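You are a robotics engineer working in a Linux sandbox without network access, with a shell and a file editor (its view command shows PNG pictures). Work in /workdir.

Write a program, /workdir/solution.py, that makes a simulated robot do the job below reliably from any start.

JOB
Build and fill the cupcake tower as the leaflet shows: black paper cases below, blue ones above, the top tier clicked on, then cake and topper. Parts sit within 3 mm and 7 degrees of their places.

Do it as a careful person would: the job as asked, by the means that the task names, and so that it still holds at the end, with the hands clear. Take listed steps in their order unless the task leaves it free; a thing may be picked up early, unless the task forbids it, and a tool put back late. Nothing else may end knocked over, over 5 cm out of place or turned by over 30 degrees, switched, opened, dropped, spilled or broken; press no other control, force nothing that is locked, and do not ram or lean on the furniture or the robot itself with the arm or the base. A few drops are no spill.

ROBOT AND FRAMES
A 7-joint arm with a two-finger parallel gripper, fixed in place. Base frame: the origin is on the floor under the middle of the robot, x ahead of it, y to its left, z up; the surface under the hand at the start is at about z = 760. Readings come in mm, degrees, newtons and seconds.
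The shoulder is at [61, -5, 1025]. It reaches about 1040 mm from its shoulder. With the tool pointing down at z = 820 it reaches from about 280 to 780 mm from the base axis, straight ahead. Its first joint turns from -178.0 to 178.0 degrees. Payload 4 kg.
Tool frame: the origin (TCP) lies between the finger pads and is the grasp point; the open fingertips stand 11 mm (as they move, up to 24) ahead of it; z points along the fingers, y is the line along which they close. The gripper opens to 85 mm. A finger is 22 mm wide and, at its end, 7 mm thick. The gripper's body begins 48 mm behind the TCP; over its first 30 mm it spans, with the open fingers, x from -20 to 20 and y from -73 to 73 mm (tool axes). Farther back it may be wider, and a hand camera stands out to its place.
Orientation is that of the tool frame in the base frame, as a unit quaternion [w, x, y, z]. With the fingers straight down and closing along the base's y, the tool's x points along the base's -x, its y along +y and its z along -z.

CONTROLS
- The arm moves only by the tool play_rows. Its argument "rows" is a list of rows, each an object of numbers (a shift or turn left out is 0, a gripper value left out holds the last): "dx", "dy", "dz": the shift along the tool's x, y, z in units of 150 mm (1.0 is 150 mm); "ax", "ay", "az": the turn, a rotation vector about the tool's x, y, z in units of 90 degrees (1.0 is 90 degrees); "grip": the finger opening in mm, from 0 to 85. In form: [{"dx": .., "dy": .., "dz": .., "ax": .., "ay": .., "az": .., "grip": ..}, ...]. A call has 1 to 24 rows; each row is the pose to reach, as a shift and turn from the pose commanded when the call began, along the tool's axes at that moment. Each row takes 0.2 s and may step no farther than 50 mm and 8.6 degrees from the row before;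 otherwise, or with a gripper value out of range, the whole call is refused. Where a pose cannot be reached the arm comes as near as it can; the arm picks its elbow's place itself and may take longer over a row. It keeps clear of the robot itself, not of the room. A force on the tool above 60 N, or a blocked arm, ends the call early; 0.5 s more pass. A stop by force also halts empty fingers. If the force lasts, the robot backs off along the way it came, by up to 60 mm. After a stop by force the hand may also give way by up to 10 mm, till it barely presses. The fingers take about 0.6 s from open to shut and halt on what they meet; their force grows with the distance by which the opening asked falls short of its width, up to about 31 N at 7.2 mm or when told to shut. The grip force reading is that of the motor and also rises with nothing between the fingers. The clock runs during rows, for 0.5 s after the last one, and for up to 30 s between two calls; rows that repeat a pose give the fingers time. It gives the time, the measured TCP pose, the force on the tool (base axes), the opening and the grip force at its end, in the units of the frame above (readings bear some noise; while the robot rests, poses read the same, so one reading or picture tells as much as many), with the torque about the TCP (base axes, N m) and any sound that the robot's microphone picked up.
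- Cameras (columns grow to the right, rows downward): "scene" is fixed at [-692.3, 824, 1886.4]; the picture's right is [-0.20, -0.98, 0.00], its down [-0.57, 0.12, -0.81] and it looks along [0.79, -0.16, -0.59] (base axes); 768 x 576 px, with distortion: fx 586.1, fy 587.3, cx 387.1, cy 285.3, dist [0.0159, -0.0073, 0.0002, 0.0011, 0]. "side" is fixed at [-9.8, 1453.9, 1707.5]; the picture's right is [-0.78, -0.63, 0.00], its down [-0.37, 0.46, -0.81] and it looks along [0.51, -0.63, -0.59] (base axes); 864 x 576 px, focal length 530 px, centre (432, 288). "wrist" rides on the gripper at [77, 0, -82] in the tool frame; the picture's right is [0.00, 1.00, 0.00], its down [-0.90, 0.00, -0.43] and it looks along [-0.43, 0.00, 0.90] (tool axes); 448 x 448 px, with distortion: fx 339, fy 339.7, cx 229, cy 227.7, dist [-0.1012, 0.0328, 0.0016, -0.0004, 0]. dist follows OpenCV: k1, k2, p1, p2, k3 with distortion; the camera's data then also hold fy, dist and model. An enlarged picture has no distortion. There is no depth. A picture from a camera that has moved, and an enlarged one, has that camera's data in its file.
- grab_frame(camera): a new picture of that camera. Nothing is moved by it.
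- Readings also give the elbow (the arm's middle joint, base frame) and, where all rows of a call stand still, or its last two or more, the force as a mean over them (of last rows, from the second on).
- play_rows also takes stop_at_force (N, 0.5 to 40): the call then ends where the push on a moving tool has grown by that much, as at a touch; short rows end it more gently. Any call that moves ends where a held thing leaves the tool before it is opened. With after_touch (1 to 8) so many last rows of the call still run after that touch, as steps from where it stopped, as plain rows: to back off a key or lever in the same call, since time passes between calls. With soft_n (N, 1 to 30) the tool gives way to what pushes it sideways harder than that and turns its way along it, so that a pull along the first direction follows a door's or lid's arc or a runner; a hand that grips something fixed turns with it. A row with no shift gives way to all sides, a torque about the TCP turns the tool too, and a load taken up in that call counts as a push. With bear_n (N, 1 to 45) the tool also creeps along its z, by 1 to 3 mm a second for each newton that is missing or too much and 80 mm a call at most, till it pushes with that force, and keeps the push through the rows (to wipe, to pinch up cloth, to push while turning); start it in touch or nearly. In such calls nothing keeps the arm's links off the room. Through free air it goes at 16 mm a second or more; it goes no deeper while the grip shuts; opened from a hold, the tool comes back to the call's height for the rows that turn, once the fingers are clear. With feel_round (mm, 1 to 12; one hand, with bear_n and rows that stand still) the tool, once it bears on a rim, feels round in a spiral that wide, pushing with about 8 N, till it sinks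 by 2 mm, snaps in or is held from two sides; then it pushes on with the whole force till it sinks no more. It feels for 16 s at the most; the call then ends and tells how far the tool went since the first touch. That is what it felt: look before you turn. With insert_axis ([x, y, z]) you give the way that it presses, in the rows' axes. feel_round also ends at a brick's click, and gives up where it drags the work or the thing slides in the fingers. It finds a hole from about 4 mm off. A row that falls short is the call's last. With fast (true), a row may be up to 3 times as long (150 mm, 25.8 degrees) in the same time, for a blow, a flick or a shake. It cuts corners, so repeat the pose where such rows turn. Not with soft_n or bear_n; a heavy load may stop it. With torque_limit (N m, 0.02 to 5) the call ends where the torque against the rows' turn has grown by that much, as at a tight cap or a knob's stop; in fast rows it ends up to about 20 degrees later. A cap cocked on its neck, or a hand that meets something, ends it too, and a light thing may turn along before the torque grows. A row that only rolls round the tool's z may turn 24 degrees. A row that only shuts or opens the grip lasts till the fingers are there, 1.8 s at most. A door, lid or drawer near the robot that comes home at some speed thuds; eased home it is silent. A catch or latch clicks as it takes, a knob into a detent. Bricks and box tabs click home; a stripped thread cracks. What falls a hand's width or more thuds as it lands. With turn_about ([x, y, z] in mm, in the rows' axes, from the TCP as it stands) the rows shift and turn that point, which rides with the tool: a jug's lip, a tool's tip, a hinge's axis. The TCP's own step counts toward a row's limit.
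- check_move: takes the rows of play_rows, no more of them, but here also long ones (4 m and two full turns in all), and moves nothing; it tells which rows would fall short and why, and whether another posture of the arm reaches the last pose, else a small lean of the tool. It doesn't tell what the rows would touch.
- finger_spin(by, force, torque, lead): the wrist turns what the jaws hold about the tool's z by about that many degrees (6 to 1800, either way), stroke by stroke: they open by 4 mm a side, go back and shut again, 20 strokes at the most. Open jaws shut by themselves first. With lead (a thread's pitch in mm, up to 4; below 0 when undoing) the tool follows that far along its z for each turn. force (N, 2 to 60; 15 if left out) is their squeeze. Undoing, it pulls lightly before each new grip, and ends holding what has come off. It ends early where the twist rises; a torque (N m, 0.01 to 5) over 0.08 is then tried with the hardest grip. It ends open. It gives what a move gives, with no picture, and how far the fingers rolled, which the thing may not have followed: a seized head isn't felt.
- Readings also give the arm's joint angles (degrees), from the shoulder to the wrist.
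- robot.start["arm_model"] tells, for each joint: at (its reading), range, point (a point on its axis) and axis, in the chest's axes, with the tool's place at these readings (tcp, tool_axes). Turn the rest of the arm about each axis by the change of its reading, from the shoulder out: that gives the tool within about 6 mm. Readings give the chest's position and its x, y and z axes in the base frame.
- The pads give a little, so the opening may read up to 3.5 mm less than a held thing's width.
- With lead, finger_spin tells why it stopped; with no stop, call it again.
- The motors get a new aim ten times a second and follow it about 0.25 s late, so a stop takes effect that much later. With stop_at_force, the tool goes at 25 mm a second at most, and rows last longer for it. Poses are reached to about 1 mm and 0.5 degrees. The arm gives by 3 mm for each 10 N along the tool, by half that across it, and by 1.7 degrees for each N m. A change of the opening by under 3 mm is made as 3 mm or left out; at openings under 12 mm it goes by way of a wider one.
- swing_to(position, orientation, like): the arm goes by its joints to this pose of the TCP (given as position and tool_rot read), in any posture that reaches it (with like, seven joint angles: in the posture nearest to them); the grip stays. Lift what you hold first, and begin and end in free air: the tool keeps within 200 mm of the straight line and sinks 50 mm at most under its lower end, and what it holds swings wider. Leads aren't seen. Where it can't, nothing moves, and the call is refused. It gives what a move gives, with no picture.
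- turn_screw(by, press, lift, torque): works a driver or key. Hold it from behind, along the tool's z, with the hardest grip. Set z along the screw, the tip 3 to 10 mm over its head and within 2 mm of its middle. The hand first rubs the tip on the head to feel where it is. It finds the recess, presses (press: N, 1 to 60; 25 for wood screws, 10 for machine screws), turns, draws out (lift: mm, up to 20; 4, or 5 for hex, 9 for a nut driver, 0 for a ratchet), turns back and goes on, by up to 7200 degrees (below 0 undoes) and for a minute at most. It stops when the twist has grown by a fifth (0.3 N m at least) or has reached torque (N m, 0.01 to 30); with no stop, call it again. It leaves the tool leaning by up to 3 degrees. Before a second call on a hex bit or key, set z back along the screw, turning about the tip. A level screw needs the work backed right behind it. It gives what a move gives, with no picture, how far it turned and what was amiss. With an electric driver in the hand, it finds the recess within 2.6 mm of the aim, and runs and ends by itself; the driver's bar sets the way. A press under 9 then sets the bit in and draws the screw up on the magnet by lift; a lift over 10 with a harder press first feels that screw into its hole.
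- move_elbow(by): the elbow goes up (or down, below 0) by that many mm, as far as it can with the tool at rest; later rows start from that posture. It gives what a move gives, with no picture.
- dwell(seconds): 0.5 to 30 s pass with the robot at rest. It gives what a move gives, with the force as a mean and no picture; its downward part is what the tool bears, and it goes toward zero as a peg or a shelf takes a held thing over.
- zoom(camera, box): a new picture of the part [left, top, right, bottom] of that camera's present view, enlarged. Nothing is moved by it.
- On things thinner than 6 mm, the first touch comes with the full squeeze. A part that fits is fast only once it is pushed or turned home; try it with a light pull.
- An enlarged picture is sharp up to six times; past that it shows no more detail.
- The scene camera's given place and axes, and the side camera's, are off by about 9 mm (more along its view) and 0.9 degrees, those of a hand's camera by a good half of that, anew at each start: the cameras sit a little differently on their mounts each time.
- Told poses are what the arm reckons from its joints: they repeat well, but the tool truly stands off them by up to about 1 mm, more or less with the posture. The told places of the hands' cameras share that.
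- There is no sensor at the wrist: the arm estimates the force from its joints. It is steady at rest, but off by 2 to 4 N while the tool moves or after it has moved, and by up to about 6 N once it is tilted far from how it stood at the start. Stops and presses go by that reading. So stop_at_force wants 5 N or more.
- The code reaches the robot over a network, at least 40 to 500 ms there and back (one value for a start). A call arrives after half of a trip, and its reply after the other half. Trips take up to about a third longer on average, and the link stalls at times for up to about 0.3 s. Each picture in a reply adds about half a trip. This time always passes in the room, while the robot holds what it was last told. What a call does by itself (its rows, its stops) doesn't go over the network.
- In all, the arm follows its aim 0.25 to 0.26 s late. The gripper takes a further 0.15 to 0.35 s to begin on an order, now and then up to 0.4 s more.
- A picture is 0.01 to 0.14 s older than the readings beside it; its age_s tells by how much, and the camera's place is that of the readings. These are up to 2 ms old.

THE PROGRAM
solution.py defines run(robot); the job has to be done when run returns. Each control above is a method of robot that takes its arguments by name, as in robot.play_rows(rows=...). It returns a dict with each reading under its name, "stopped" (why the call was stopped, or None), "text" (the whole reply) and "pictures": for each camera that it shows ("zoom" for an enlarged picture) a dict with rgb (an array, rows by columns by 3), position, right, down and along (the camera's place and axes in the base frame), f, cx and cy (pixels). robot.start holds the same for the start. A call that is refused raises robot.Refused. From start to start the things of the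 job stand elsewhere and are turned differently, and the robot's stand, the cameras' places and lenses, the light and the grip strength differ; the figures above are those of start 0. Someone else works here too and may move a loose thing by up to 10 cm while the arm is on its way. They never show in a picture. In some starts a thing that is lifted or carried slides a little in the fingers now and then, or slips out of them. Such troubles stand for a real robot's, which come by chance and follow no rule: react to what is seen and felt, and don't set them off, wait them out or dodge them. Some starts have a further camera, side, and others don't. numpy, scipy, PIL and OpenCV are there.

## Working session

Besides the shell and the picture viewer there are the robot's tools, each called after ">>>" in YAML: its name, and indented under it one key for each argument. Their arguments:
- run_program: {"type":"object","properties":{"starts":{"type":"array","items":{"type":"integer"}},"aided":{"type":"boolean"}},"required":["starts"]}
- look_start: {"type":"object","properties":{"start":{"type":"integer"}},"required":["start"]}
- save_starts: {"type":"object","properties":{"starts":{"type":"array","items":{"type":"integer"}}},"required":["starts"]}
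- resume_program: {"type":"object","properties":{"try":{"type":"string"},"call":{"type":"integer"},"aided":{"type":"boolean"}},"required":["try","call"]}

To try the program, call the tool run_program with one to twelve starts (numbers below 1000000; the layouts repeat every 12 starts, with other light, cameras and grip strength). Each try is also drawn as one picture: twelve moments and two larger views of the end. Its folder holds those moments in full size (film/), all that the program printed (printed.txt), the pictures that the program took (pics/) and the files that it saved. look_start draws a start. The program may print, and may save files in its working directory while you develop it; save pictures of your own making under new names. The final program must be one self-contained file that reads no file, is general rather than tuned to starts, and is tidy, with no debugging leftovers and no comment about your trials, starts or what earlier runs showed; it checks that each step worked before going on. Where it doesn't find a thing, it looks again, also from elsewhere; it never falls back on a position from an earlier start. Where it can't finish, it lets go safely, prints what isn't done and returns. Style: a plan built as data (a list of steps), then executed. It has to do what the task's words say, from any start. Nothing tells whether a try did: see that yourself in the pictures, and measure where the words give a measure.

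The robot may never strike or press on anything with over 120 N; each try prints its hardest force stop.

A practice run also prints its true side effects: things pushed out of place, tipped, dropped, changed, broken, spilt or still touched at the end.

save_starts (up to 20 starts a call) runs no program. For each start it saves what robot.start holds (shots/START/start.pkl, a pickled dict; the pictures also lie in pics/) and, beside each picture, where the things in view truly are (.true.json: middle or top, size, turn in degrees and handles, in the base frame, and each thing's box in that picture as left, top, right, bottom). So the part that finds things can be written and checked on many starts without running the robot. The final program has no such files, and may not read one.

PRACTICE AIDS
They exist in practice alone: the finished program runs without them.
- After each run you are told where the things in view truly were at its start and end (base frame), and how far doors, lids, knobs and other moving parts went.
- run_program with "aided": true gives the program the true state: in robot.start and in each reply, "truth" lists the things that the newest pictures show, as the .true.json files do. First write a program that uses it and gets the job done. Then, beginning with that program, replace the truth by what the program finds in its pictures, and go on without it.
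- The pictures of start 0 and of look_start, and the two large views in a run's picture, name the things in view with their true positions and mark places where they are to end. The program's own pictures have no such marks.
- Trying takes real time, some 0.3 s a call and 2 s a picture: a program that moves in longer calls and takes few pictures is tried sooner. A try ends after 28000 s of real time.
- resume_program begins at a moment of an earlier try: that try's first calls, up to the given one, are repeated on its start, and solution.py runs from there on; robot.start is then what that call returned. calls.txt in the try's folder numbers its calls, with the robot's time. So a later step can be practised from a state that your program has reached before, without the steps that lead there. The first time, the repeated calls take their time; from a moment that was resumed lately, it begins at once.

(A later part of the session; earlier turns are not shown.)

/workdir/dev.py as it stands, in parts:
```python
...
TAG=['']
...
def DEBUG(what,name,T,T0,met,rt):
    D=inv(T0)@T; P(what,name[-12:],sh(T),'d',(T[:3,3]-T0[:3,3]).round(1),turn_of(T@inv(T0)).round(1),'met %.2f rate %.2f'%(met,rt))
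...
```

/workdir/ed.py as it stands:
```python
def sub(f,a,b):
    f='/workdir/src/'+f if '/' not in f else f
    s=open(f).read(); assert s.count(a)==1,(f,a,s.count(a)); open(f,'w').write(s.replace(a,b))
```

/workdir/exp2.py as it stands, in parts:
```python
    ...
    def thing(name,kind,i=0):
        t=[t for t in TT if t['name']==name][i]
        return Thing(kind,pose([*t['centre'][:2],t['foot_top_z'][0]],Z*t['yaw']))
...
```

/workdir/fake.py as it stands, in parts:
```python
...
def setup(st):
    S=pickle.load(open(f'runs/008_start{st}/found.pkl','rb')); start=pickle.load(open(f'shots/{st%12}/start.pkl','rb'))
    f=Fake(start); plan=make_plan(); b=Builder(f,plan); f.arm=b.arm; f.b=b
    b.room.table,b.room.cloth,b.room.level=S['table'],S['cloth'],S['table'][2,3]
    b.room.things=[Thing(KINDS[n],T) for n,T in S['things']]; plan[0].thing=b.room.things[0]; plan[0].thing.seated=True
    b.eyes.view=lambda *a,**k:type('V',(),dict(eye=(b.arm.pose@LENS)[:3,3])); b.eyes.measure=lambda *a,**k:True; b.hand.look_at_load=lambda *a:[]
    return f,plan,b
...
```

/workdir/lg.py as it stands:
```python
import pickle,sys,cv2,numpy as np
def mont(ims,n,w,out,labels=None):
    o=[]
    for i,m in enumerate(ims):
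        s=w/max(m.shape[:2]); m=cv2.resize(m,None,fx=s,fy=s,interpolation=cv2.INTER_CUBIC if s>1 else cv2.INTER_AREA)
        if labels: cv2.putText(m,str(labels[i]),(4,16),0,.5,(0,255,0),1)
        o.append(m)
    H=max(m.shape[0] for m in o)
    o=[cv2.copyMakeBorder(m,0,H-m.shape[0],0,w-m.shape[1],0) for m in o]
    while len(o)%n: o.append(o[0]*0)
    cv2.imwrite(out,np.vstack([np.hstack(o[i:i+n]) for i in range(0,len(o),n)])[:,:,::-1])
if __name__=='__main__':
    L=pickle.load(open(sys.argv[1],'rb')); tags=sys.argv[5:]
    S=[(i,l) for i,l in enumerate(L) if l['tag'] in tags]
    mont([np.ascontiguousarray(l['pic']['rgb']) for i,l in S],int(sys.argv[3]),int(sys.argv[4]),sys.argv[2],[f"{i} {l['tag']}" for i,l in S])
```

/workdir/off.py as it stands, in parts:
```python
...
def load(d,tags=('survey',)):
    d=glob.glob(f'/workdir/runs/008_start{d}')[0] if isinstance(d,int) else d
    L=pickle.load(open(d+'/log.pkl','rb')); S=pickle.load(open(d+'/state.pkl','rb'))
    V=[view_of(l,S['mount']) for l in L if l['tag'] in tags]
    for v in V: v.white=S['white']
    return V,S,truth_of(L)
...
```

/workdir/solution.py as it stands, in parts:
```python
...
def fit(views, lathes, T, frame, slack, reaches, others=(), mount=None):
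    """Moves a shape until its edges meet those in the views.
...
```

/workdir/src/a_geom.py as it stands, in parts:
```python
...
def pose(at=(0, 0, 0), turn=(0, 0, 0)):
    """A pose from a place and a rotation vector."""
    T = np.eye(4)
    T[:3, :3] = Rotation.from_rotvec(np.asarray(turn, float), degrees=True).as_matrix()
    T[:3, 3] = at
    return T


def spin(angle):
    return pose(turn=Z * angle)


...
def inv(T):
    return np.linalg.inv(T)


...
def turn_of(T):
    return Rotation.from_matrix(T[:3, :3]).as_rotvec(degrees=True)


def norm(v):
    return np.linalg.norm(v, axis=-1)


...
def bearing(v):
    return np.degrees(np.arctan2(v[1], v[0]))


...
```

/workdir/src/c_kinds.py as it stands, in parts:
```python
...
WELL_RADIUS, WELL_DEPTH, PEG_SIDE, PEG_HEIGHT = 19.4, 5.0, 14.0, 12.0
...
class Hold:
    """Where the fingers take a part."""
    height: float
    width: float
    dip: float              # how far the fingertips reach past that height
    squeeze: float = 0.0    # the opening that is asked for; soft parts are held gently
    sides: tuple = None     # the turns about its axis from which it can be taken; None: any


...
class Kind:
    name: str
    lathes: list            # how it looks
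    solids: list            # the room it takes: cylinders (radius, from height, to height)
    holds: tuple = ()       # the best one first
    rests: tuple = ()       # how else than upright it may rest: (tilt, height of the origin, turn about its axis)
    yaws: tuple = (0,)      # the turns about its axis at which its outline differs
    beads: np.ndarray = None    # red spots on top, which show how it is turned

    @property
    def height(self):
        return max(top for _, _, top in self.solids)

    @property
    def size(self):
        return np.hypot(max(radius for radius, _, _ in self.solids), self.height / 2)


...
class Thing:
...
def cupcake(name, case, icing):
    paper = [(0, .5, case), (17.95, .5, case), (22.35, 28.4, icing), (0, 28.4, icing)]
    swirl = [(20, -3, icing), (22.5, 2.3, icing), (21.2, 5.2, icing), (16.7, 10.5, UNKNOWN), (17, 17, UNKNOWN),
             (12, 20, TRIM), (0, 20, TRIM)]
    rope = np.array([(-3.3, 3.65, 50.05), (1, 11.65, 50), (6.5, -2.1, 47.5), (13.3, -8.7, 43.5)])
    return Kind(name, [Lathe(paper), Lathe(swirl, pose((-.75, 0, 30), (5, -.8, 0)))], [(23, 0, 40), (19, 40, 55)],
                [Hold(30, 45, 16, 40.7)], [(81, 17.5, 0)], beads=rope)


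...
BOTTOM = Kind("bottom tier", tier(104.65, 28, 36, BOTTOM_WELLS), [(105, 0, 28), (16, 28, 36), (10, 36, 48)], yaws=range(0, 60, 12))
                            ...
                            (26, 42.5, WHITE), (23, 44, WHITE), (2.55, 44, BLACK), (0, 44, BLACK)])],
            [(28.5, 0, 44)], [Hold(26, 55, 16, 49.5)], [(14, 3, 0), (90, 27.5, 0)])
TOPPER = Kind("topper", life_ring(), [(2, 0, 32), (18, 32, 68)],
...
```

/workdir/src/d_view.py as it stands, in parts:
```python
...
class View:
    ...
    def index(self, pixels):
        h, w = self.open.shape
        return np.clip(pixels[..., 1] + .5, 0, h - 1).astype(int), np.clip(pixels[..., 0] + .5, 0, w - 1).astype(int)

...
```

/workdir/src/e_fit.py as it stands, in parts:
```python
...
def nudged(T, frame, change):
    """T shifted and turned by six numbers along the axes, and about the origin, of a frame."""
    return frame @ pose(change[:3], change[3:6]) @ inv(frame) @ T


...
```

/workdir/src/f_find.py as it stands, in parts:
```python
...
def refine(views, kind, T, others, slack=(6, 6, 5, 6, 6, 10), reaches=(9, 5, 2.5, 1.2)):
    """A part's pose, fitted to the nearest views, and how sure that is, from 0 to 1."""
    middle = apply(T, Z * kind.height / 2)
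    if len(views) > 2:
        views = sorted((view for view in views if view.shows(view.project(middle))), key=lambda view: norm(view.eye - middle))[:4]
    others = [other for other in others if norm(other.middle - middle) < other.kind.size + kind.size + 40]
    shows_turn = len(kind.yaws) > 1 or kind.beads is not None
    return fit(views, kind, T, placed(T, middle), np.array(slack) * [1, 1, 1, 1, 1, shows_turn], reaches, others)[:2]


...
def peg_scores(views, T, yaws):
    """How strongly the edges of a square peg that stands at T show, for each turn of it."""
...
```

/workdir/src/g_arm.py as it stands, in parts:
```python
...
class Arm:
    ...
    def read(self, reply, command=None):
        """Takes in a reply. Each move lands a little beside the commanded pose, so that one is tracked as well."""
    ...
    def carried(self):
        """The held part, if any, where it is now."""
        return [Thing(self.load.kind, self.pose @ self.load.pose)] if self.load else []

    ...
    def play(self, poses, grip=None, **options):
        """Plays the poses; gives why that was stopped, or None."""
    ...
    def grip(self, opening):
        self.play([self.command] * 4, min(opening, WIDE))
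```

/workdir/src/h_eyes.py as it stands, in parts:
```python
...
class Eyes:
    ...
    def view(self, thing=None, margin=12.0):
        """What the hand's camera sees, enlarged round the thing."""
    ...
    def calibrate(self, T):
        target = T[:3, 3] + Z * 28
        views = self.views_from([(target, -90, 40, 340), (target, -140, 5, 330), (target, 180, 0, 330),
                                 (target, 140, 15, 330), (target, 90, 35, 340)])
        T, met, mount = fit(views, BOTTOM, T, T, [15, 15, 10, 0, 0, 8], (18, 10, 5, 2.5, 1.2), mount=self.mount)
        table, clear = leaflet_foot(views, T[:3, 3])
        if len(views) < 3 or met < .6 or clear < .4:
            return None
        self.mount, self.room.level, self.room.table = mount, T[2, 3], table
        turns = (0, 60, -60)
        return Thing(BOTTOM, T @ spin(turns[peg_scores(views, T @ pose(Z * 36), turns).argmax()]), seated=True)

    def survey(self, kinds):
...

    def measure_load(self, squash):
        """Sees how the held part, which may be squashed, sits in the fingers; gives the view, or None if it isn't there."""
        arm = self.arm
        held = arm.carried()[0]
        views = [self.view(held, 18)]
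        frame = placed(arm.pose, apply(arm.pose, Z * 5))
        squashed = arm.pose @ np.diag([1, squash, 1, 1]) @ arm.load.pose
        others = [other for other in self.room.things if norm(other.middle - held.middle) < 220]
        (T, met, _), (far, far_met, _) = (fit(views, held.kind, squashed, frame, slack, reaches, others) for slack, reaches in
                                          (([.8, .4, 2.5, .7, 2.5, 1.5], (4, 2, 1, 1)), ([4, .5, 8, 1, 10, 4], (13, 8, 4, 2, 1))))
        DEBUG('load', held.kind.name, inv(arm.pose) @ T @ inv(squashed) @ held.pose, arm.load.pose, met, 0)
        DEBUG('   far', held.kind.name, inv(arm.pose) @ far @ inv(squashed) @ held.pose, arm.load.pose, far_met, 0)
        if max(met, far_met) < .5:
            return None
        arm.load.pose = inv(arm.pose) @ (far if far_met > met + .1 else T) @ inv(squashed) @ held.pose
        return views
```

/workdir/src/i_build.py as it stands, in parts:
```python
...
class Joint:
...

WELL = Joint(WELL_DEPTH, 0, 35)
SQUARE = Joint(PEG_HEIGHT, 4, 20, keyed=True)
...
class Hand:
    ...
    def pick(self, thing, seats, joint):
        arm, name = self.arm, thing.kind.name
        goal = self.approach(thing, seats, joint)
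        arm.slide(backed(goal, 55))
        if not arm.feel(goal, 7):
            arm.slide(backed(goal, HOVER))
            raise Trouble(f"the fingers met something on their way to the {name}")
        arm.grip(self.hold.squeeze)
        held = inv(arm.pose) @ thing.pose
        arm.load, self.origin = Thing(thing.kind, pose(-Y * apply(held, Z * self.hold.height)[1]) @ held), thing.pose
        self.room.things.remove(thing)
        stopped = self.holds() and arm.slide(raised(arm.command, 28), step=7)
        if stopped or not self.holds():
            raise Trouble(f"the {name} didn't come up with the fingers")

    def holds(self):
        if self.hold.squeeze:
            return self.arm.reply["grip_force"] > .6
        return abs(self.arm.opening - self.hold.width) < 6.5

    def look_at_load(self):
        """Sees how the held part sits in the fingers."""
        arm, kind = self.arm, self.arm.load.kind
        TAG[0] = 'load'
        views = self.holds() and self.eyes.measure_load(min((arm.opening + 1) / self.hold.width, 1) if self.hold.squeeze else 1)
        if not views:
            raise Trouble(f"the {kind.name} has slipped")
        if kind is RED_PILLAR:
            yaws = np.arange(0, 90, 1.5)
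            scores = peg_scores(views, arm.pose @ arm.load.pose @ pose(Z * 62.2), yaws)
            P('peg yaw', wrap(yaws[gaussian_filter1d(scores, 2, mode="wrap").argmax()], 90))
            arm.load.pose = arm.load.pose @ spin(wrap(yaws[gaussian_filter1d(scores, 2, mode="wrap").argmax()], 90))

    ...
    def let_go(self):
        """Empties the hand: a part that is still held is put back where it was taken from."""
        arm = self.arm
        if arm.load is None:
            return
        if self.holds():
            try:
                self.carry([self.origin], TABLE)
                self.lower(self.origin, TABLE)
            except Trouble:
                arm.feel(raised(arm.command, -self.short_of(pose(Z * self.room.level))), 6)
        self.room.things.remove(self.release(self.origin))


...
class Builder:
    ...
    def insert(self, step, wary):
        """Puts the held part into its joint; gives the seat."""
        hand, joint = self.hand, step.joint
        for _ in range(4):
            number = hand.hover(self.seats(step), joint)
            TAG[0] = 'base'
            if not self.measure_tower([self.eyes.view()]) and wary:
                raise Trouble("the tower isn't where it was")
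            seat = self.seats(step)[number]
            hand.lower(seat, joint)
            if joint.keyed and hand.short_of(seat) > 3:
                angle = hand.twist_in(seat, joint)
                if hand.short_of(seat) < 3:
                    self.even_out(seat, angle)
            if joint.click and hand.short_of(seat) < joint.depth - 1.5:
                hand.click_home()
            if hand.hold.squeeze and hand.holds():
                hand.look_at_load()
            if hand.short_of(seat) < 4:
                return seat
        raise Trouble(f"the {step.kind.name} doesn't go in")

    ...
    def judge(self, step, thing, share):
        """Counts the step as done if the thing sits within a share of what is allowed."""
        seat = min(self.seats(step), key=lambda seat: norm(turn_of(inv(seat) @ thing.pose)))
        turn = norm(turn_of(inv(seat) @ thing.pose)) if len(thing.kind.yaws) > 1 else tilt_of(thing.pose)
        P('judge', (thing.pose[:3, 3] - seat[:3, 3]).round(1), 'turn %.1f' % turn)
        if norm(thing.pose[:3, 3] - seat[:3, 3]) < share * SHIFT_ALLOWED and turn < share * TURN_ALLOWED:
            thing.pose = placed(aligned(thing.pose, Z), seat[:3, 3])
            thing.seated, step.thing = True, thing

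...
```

```bash
cd /workdir && python3 - <<'E'
from off import *
for st in range(24,36):
    S=pickle.load(open(f'runs/008_start{st}/found.pkl','rb')); V,_,TT=load(st,())
    print(st,'%.0f %.0f'%(bearing(S['things'][0][1][:3,0]),bearing(S['table'][:3,0])),[t['yaw'] for t in TT if t['name']=='bottom tier'],[t['yaw'] for t in TT if 'topper' in t['name']])
E
grep -n "^  #" runs/013_start24/log.txt | sed -n 58,100p | cut -c1-200
```

```text
24 -42 -45 [-43.0] [-46.0]
25 -45 -44 [-46.0] [-43.0]
26 -43 -45 [-43.0] [-48.0]
27 -44 -45 [-44.0] [-45.0]
28 -46 -45 [-46.0] [-43.0]
29 -51 -45 [-51.0] [-45.0]
30 58 -45 [-122.0] [-46.0]
31 88 -90 [-92.0] [-93.0]
32 -47 -45 [-47.0] [-45.0]
33 -45 -45 [-45.0] [-42.0]
34 -48 -44 [-49.0] [-45.0]
35 -43 -45 [-43.0] [-43.0]
74:  #58 pic 21 hover [144, 127, 332, 315]
76:  #59 play 2   156.6 [297.2, 603.1, 860.6] j [67, 55, -3, 52, 2, 72, -129] F [0.5, 0.2, 2.2] o 65.6 0.1  
77:  #60 play 5  {'stop_at_force': 7} 159.8 [296.2, 603.4, 804.8] j [66, 59, -4, 56, 3, 65, -130] F [0.5, -0.2, 1.7] o 65.6 0.0  
78:  #61 play 4 g=36.0  162.0 [296.1, 603.4, 805.8] j [66, 59, -4, 56, 3, 65, -130] F [0.6, -0.2, 3.7] o 37.8 4.0  ['mean force: [0.47, -0.35, 2.86]']
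79:  #62 play 4   163.7 [297.0, 603.8, 833.8] j [66, 57, -4, 54, 2, 68, -129] F [-0.9, -0.8, 2.0] o 37.8 3.7  
80:  #63 play 6   166.0 [296.5, 602.8, 937.4] j [67, 52, -3, 44, 2, 83, -129] F [-0.5, -1.3, -0.5] o 37.8 3.5  
81:  #64 play 13   169.6 [480.4, 422.1, 936.8] j [43, 44, -5, 61, 4, 75, -104] F [0.3, -0.7, 0.5] o 37.8 3.9  
82:  #65 play 5   171.6 [480.9, 422.6, 849.5] j [43, 49, -4, 68, 4, 63, -104] F [0.1, -2.3, 0.9] o 37.8 3.4  
83:  #66 pic 22 load [69, 98, 419, 448]
86:  #67 pic 23 base [0, 0, 448, 448]
88:  #68 play 2  {'stop_at_force': 8} 175.3 [479.9, 422.0, 828.5] j [43, 50, -4, 70, 4, 60, -105] F [-0.3, -0.6, 2.0] o 37.8 3.4  
89:  #69 play 1  {'stop_at_force': 6} 176.8 [479.6, 422.0, 819.8] j [43, 51, -4, 71, 4, 58, -105] F [-0.3, -0.7, 3.9] o 37.8 4.0  
91:  #70 pic 24 load [71, 98, 421, 448]
94:  #71 play 4 g=57.0  180.0 [479.5, 422.0, 818.7] j [43, 51, -4, 71, 4, 58, -105] F [-0.2, -0.1, 1.4] o 57.0 0.0  ['mean force: [-0.31, -0.3, 2.11]']
95:  #72 play 7   182.3 [479.7, 421.7, 894.0] j [44, 46, -4, 66, 3, 68, -104] F [0.5, -0.8, 1.0] o 57.0 0.2  
96:  #73 pic 25 after [146, 126, 334, 314]
97:  #74 play 22   188.4 [429.1, 420.7, 926.2] j [35, 39, -32, 80, 32, 63, -4] F [0.9, -0.9, 0.3] o 57.0 0.1  
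98:  #75 play 19   193.1 [385.5, 420.4, 954.8] j [30, 39, -53, 89, 53, 70, 84] F [1.8, -2.6, 0.9] o 57.0 0.0  
99:  #76 pic 26 after [172, 164, 294, 286]
104:  #77 move 0  {'by': 200} 197.6 [385.2, 420.6, 954.9] j [50, 30, -18, 90, 31, 58, 99] F [0.7, -2.0, 0.8] o 57.0 0.1  ['out of reach, approached as far as the arm can: row 1']
105:  #78 play 12   201.0 [118.8, 662.0, 878.9] j [78, 60, -24, 42, 22, 81, 86] F [-0.9, -0.3, 1.7] o 57.0 0.1  
106:  #79 play 4 g=65.0  203.1 [118.8, 662.1, 878.8] j [78, 60, -24, 43, 22, 81, 86] F [-1.5, -0.3, 2.1] o 64.6 0.0  ['mean force: [-1.51, -0.33, 2.16]']
107:  #80 pic 27 hover [142, 124, 332, 314]
109:  #81 play 2   205.3 [119.8, 661.0, 858.9] j [77, 60, -24, 46, 22, 77, 86] F [0.6, -1.1, 1.4] o 64.6 0.0  
110:  #82 play 5  {'stop_at_force': 7} 208.4 [120.6, 660.8, 804.2] j [76, 63, -24, 50, 23, 70, 84] F [0.3, 0.2, 1.6] o 64.6 0.1  
111:  #83 play 4 g=36.0  210.9 [120.6, 661.2, 805.6] j [76, 63, -24, 49, 23, 70, 85] F [0.6, -0.2, 3.6] o 38.1 4.0  ['mean force: [0.37, -0.12, 2.64]']
112:  #84 play 4   212.7 [120.5, 661.2, 832.5] j [77, 62, -24, 48, 22, 73, 85] F [0.6, -1.1, 0.4] o 37.8 3.3  
113:  #85 play 4   214.7 [119.5, 660.6, 911.1] j [78, 58, -25, 41, 21, 84, 87] F [-0.1, -1.2, 0.2] o 37.8 3.9  
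114:  #86 play 21   219.9 [496.1, 494.0, 911.4] j [43, 57, -18, 42, 15, 83, 83] F [-0.3, 0.0, 0.7] o 37.8 3.6  
115:  #87 play 4   221.6 [496.9, 494.2, 850.2] j [42, 59, -18, 48, 16, 74, 82] F [0.0, 0.2, 2.1] o 37.8 3.3  
116:  #88 pic 28 load [69, 96, 421, 448]
119:  #89 pic 29 base [0, 0, 448, 448]
121:  #90 play 2  {'stop_at_force': 8} 225.4 [497.4, 493.9, 827.7] j [42, 61, -18, 49, 16, 72, 81] F [0.4, -0.7, 1.0] o 37.8 3.6  
122:  #91 play 1  {'stop_at_force': 6} 226.8 [498.3, 495.4, 819.3] j [42, 61, -17, 49, 16, 71, 81] F [-0.5, 0.2, 3.6] o 37.8 3.3  
124:  #92 pic 30 load [68, 96, 420, 448]
127:  #93 play 4 g=57.0  230.0 [498.0, 495.4, 818.4] j [42, 62, -17, 49, 16, 71, 81] F [-0.5, 0.7, 1.7] o 57.3 0.0  ['mean force: [-0.48, 0.48, 2.33]']
128:  #94 play 7   232.4 [497.5, 494.9, 893.9] j [43, 58, -18, 43, 16, 81, 82] F [0.1, -1.2, 1.8] o 57.3 0.1  
129:  #95 pic 31 after [142, 124, 332, 314]
130:  #96 play 22   238.5 [500.5, 441.2, 927.7] j [43, 43, 4, 66, -13, 66, -24] F [0.0, -0.2, 1.0] o 57.3 0.0  
131:  #97 play 17   242.8 [502.9, 400.3, 954.9] j [47, 37, 24, 77, -35, 64, -100] F [-0.6, -0.4, 1.5] o 57.3 0.1  
132:  #98 pic 32 after [173, 164, 295, 286]
137:  #99 play 15   248.8 [164.2, 596.8, 880.1] j [86, 48, 12, 64, -10, 69, -89] F [-0.6, -0.1, 1.1] o 57.3 0.0  
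138:  #100 play 4 g=65.0  250.9 [164.4, 596.5, 880.0] j [85, 48, 12, 64, -10, 69, -89] F [-0.3, -0.4, 1.3] o 65.3 0.1  ['mean force: [-0.29, -0.4, 1.27]']
```

```bash
cd /workdir && python3 - <<'E'
from ed import sub
sub('c_kinds.py','''    squeeze: float = 0.0    # the opening that is asked for; soft parts are held gently
''','''    squeeze: float = 0.0    # the opening that is asked for
''')
sub('c_kinds.py','''    beads: np.ndarray = None    # red spots on top, which show how it is turned
''','''    beads: list = None      # red spots on top, which show how it is turned
    soft: bool = False
''')
sub('c_kinds.py','beads=rope)','beads=rope, soft=True)')
sub('c_kinds.py','[(14, 3, 0), (90, 27.5, 0)])','[(14, 3, 0), (90, 27.5, 0)], soft=True)')
sub('c_kinds.py','''    @property
    def height(self):''','''    @property
    def shows_turn(self):
        return len(self.yaws) > 1 or self.beads is not None

    @property
    def height(self):''')
sub('f_find.py','''    shows_turn = len(kind.yaws) > 1 or kind.beads is not None
''','')
sub('f_find.py','1, shows_turn]','1, kind.shows_turn]')
sub('h_eyes.py','''[(target, -90, 40, 340), (target, -140, 5, 330), (target, 180, 0, 330),
                                 (target, 140, 15, 330), (target, 90, 35, 340)])''','''[(target, *station) for station in (
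            (-90, 40, 340), (-90, 25, 210), (-140, 5, 330), (180, 0, 330), (160, 25, 210), (140, 15, 330), (90, 35, 340), (60, 25, 210))])''')
sub('h_eyes.py','if len(views) < 3 or','if len(views) < 4 or')
sub('h_eyes.py','''        turns = (0, 60, -60)
        return Thing(BOTTOM, T @ spin(turns[peg_scores(views, T @ pose(Z * 36), turns).argmax()]), seated=True)
''','''        T = T @ spin(60 * peg_scores(views, T @ pose(Z * 36), (0, 60, 120)).argmax())
        return Thing(BOTTOM, T @ spin(180 * (T[:3, 1] @ table[:3, 1] < 0)), seated=True)
''')
s=open('src/h_eyes.py').read(); i=s.index('    def measure_load(')
s=s[:i]+'''    def measure_load(self, squash):
        """Sees how the held part, which may be squashed, sits in the fingers; gives the view, or None if it isn't there."""
        arm = self.arm
        held = arm.carried()[0]
        views = [self.view(held, 18)]
        pads = arm.pose @ pose(Z * 5)
        squashing = arm.pose @ np.diag([1, squash, 1, 1]) @ inv(arm.pose)
        others = [other for other in self.room.things if norm(other.middle - held.middle) < 220]

        def attempt(swing, slack, reaches):
            start = squashing @ nudged(held.pose, pads, [0, 0, 0, 0, swing, 0])
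            T, met, _ = fit(views, held.kind, start, pads, slack, reaches, others)
            DEBUG('load %d' % swing, held.kind.name, inv(arm.pose) @ mended(inv(squashing) @ T), arm.load.pose, met, 0)
            return met, mended(inv(squashing) @ T)

        met, T = attempt(0, [.8, .4, 2.5, .7, 2.5, 1.5], (4, 2, 1, 1))
        for swing in (0, 20, -20, 40, -40, 60, -60):
            if met < (.7 if swing else .9):
                slid = attempt(swing, [4, .5, 8, 1, 10, 4], (13, 8, 4, 2, 1))
                met, T = slid if slid[0] > met + .08 else (met, T)
        if met < .5:
            return None
        arm.load.pose = inv(arm.pose) @ T
        return views


'''
open('src/h_eyes.py','w').write(s)
sub('a_geom.py','''def norm(v):''','''def mended(T):
    """The true pose that is nearest to a slightly skewed one."""
    return pose(T[:3, 3], turn_of(T))


def norm(v):''')
sub('i_build.py','WELL = Joint(WELL_DEPTH, 0, 35)','WELL = Joint(WELL_DEPTH, 1, 35)')
sub('i_build.py','''        arm.grip(self.hold.squeeze)
''','''        self.close(thing.kind)
''')
sub('i_build.py','''    def holds(self):
        if self.hold.squeeze:
            return self.arm.reply["grip_force"] > .6
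        return abs(self.arm.opening - self.hold.width) < 6.5
''','''    def close(self, kind):
        """Shuts the fingers. On a soft part they can lose their hold before they settle, so the hand stays till they have."""
        for _ in range(6):
            if not self.arm.play([self.arm.command] * (20 if kind.soft else 4), self.hold.squeeze):
                break

    def holds(self):
        """Whether the fingers' readings allow for the part being there; a soft one is held too lightly to be felt."""
        felt = self.arm.reply["grip_force"] > 1 or self.arm.load.kind.soft
        return felt and abs(self.arm.opening - self.hold.width) < 7.5

    def sees_load(self):
        """Measures how the held part sits in the fingers; gives the view, if it is there."""
        squash = min((self.arm.opening + 1) / self.hold.width, 1) if self.arm.load.kind.soft else 1
        TAG[0] = 'load'
        return self.holds() and self.eyes.measure_load(squash)
''')
sub('i_build.py','''        """Sees how the held part sits in the fingers."""
        arm, kind = self.arm, self.arm.load.kind
        TAG[0] = 'load'
        views = self.holds() and self.eyes.measure_load(min((arm.opening + 1) / self.hold.width, 1) if self.hold.squeeze else 1)
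''','''        arm, kind = self.arm, self.arm.load.kind
        views = self.sees_load()
''')
sub('i_build.py','''        if self.holds():
            try:''','''        if self.sees_load() or self.holds() and not arm.load.kind.soft:
            try:''')
sub('i_build.py','if hand.hold.squeeze and hand.holds():','if hand.hold.squeeze:')
sub('i_build.py','if len(thing.kind.yaws) > 1 else tilt_of','if thing.kind.shows_turn else tilt_of')
E
sed -i 's/b.hand.look_at_load=lambda \*a:\[\]/b.hand.look_at_load=lambda *a:[]/' fake.py; python3 fake.py 24 && python3 build.py dev.py exp7.py
```

```text
24 240 1946 8s 0 0 0 0 10 9 17 0 0 0 0 10 18 0 0 0
```

>>> run_program:
  starts: [36]

```text
start 36: the program ran to its end; ended at 2097 s after 796 calls; force stops 0; side effects: none; picture: runs/024_start36/film.png
truly, at the start (base frame, mm): bottom tier middle [424.0, 473.0, 784.0], turned -43.0 degrees; mini chocolate cupcake middle [163.0, 811.0, 793.0], turned -79.0 degrees; mini chocolate cupcake middle [272.0, 705.0, 793.0], turned -42.0 degrees; mini chocolate cupcake middle [119.0, 661.0, 793.0], turned -17.0 degrees; mini chocolate cupcake middle [297.0, 603.0, 793.0], turned 36.0 degrees; mini chocolate cupcake middle [26.0, 704.0, 793.0], turned 47.0 degrees; mini chocolate cupcake middle [166.0, 596.0, 793.0], turned -34.0 degrees; mini vanilla cupcake middle [218.0, 758.0, 793.0], turned -67.0 degrees; mini vanilla cupcake middle [110.0, 756.0, 793.0], turned -30.0 degrees; mini vanilla cupcake middle [219.0, 650.0, 793.0], turned -63.0 degrees; mini vanilla cupcake middle [196.0, 523.0, 793.0], turned 65.0 degrees; red banded pillar middle [537.0, 206.0, 806.0], turned 37.0 degrees; blue banded pillar middle [409.0, 278.0, 795.0], turned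 32.0 degrees; middle tier middle [605.0, 307.0, 787.0], turned -46.0 degrees; little iced cake middle [583.0, 139.0, 791.0], turned 9.0 degrees; life ring topper middle [654.0, 94.0, 804.0], turned -46.0 degrees
truly, at the end (base frame, mm): bottom tier middle [424.0, 473.0, 784.0], turned -43.0 degrees; mini chocolate cupcake middle [407.0, 399.0, 807.0], turned -42.0 degrees; mini chocolate cupcake middle [352.0, 451.0, 807.0], turned -43.0 degrees; mini chocolate cupcake middle [480.0, 421.0, 807.0], turned -42.0 degrees; mini chocolate cupcake middle [496.0, 496.0, 807.0], turned -47.0 degrees; mini chocolate cupcake middle [369.0, 524.0, 807.0], turned -44.0 degrees; mini chocolate cupcake middle [441.0, 547.0, 807.0], turned -44.0 degrees; mini vanilla cupcake middle [427.0, 422.0, 887.0], turned -43.0 degrees; mini vanilla cupcake middle [373.0, 469.0, 887.0], turned -43.0 degrees; mini vanilla cupcake middle [420.0, 526.0, 887.0], turned -43.0 degrees; mini vanilla cupcake middle [475.0, 477.0, 887.0], turned -41.0 degrees; red banded pillar middle [424.0, 473.0, 833.0], turned 139.0 degrees; blue banded pillar middle [424.0, 474.0, 917.0], turned 139.0 degrees; middle tier middle [424.0, 473.0, 876.0], turned -131.0 degrees; little iced cake middle [425.0, 473.0, 986.0], turned 11.0 degrees; life ring topper middle [653.0, 94.0, 804.0], turned -46.0 degrees
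FAILED 15 no cake is to be seen
```

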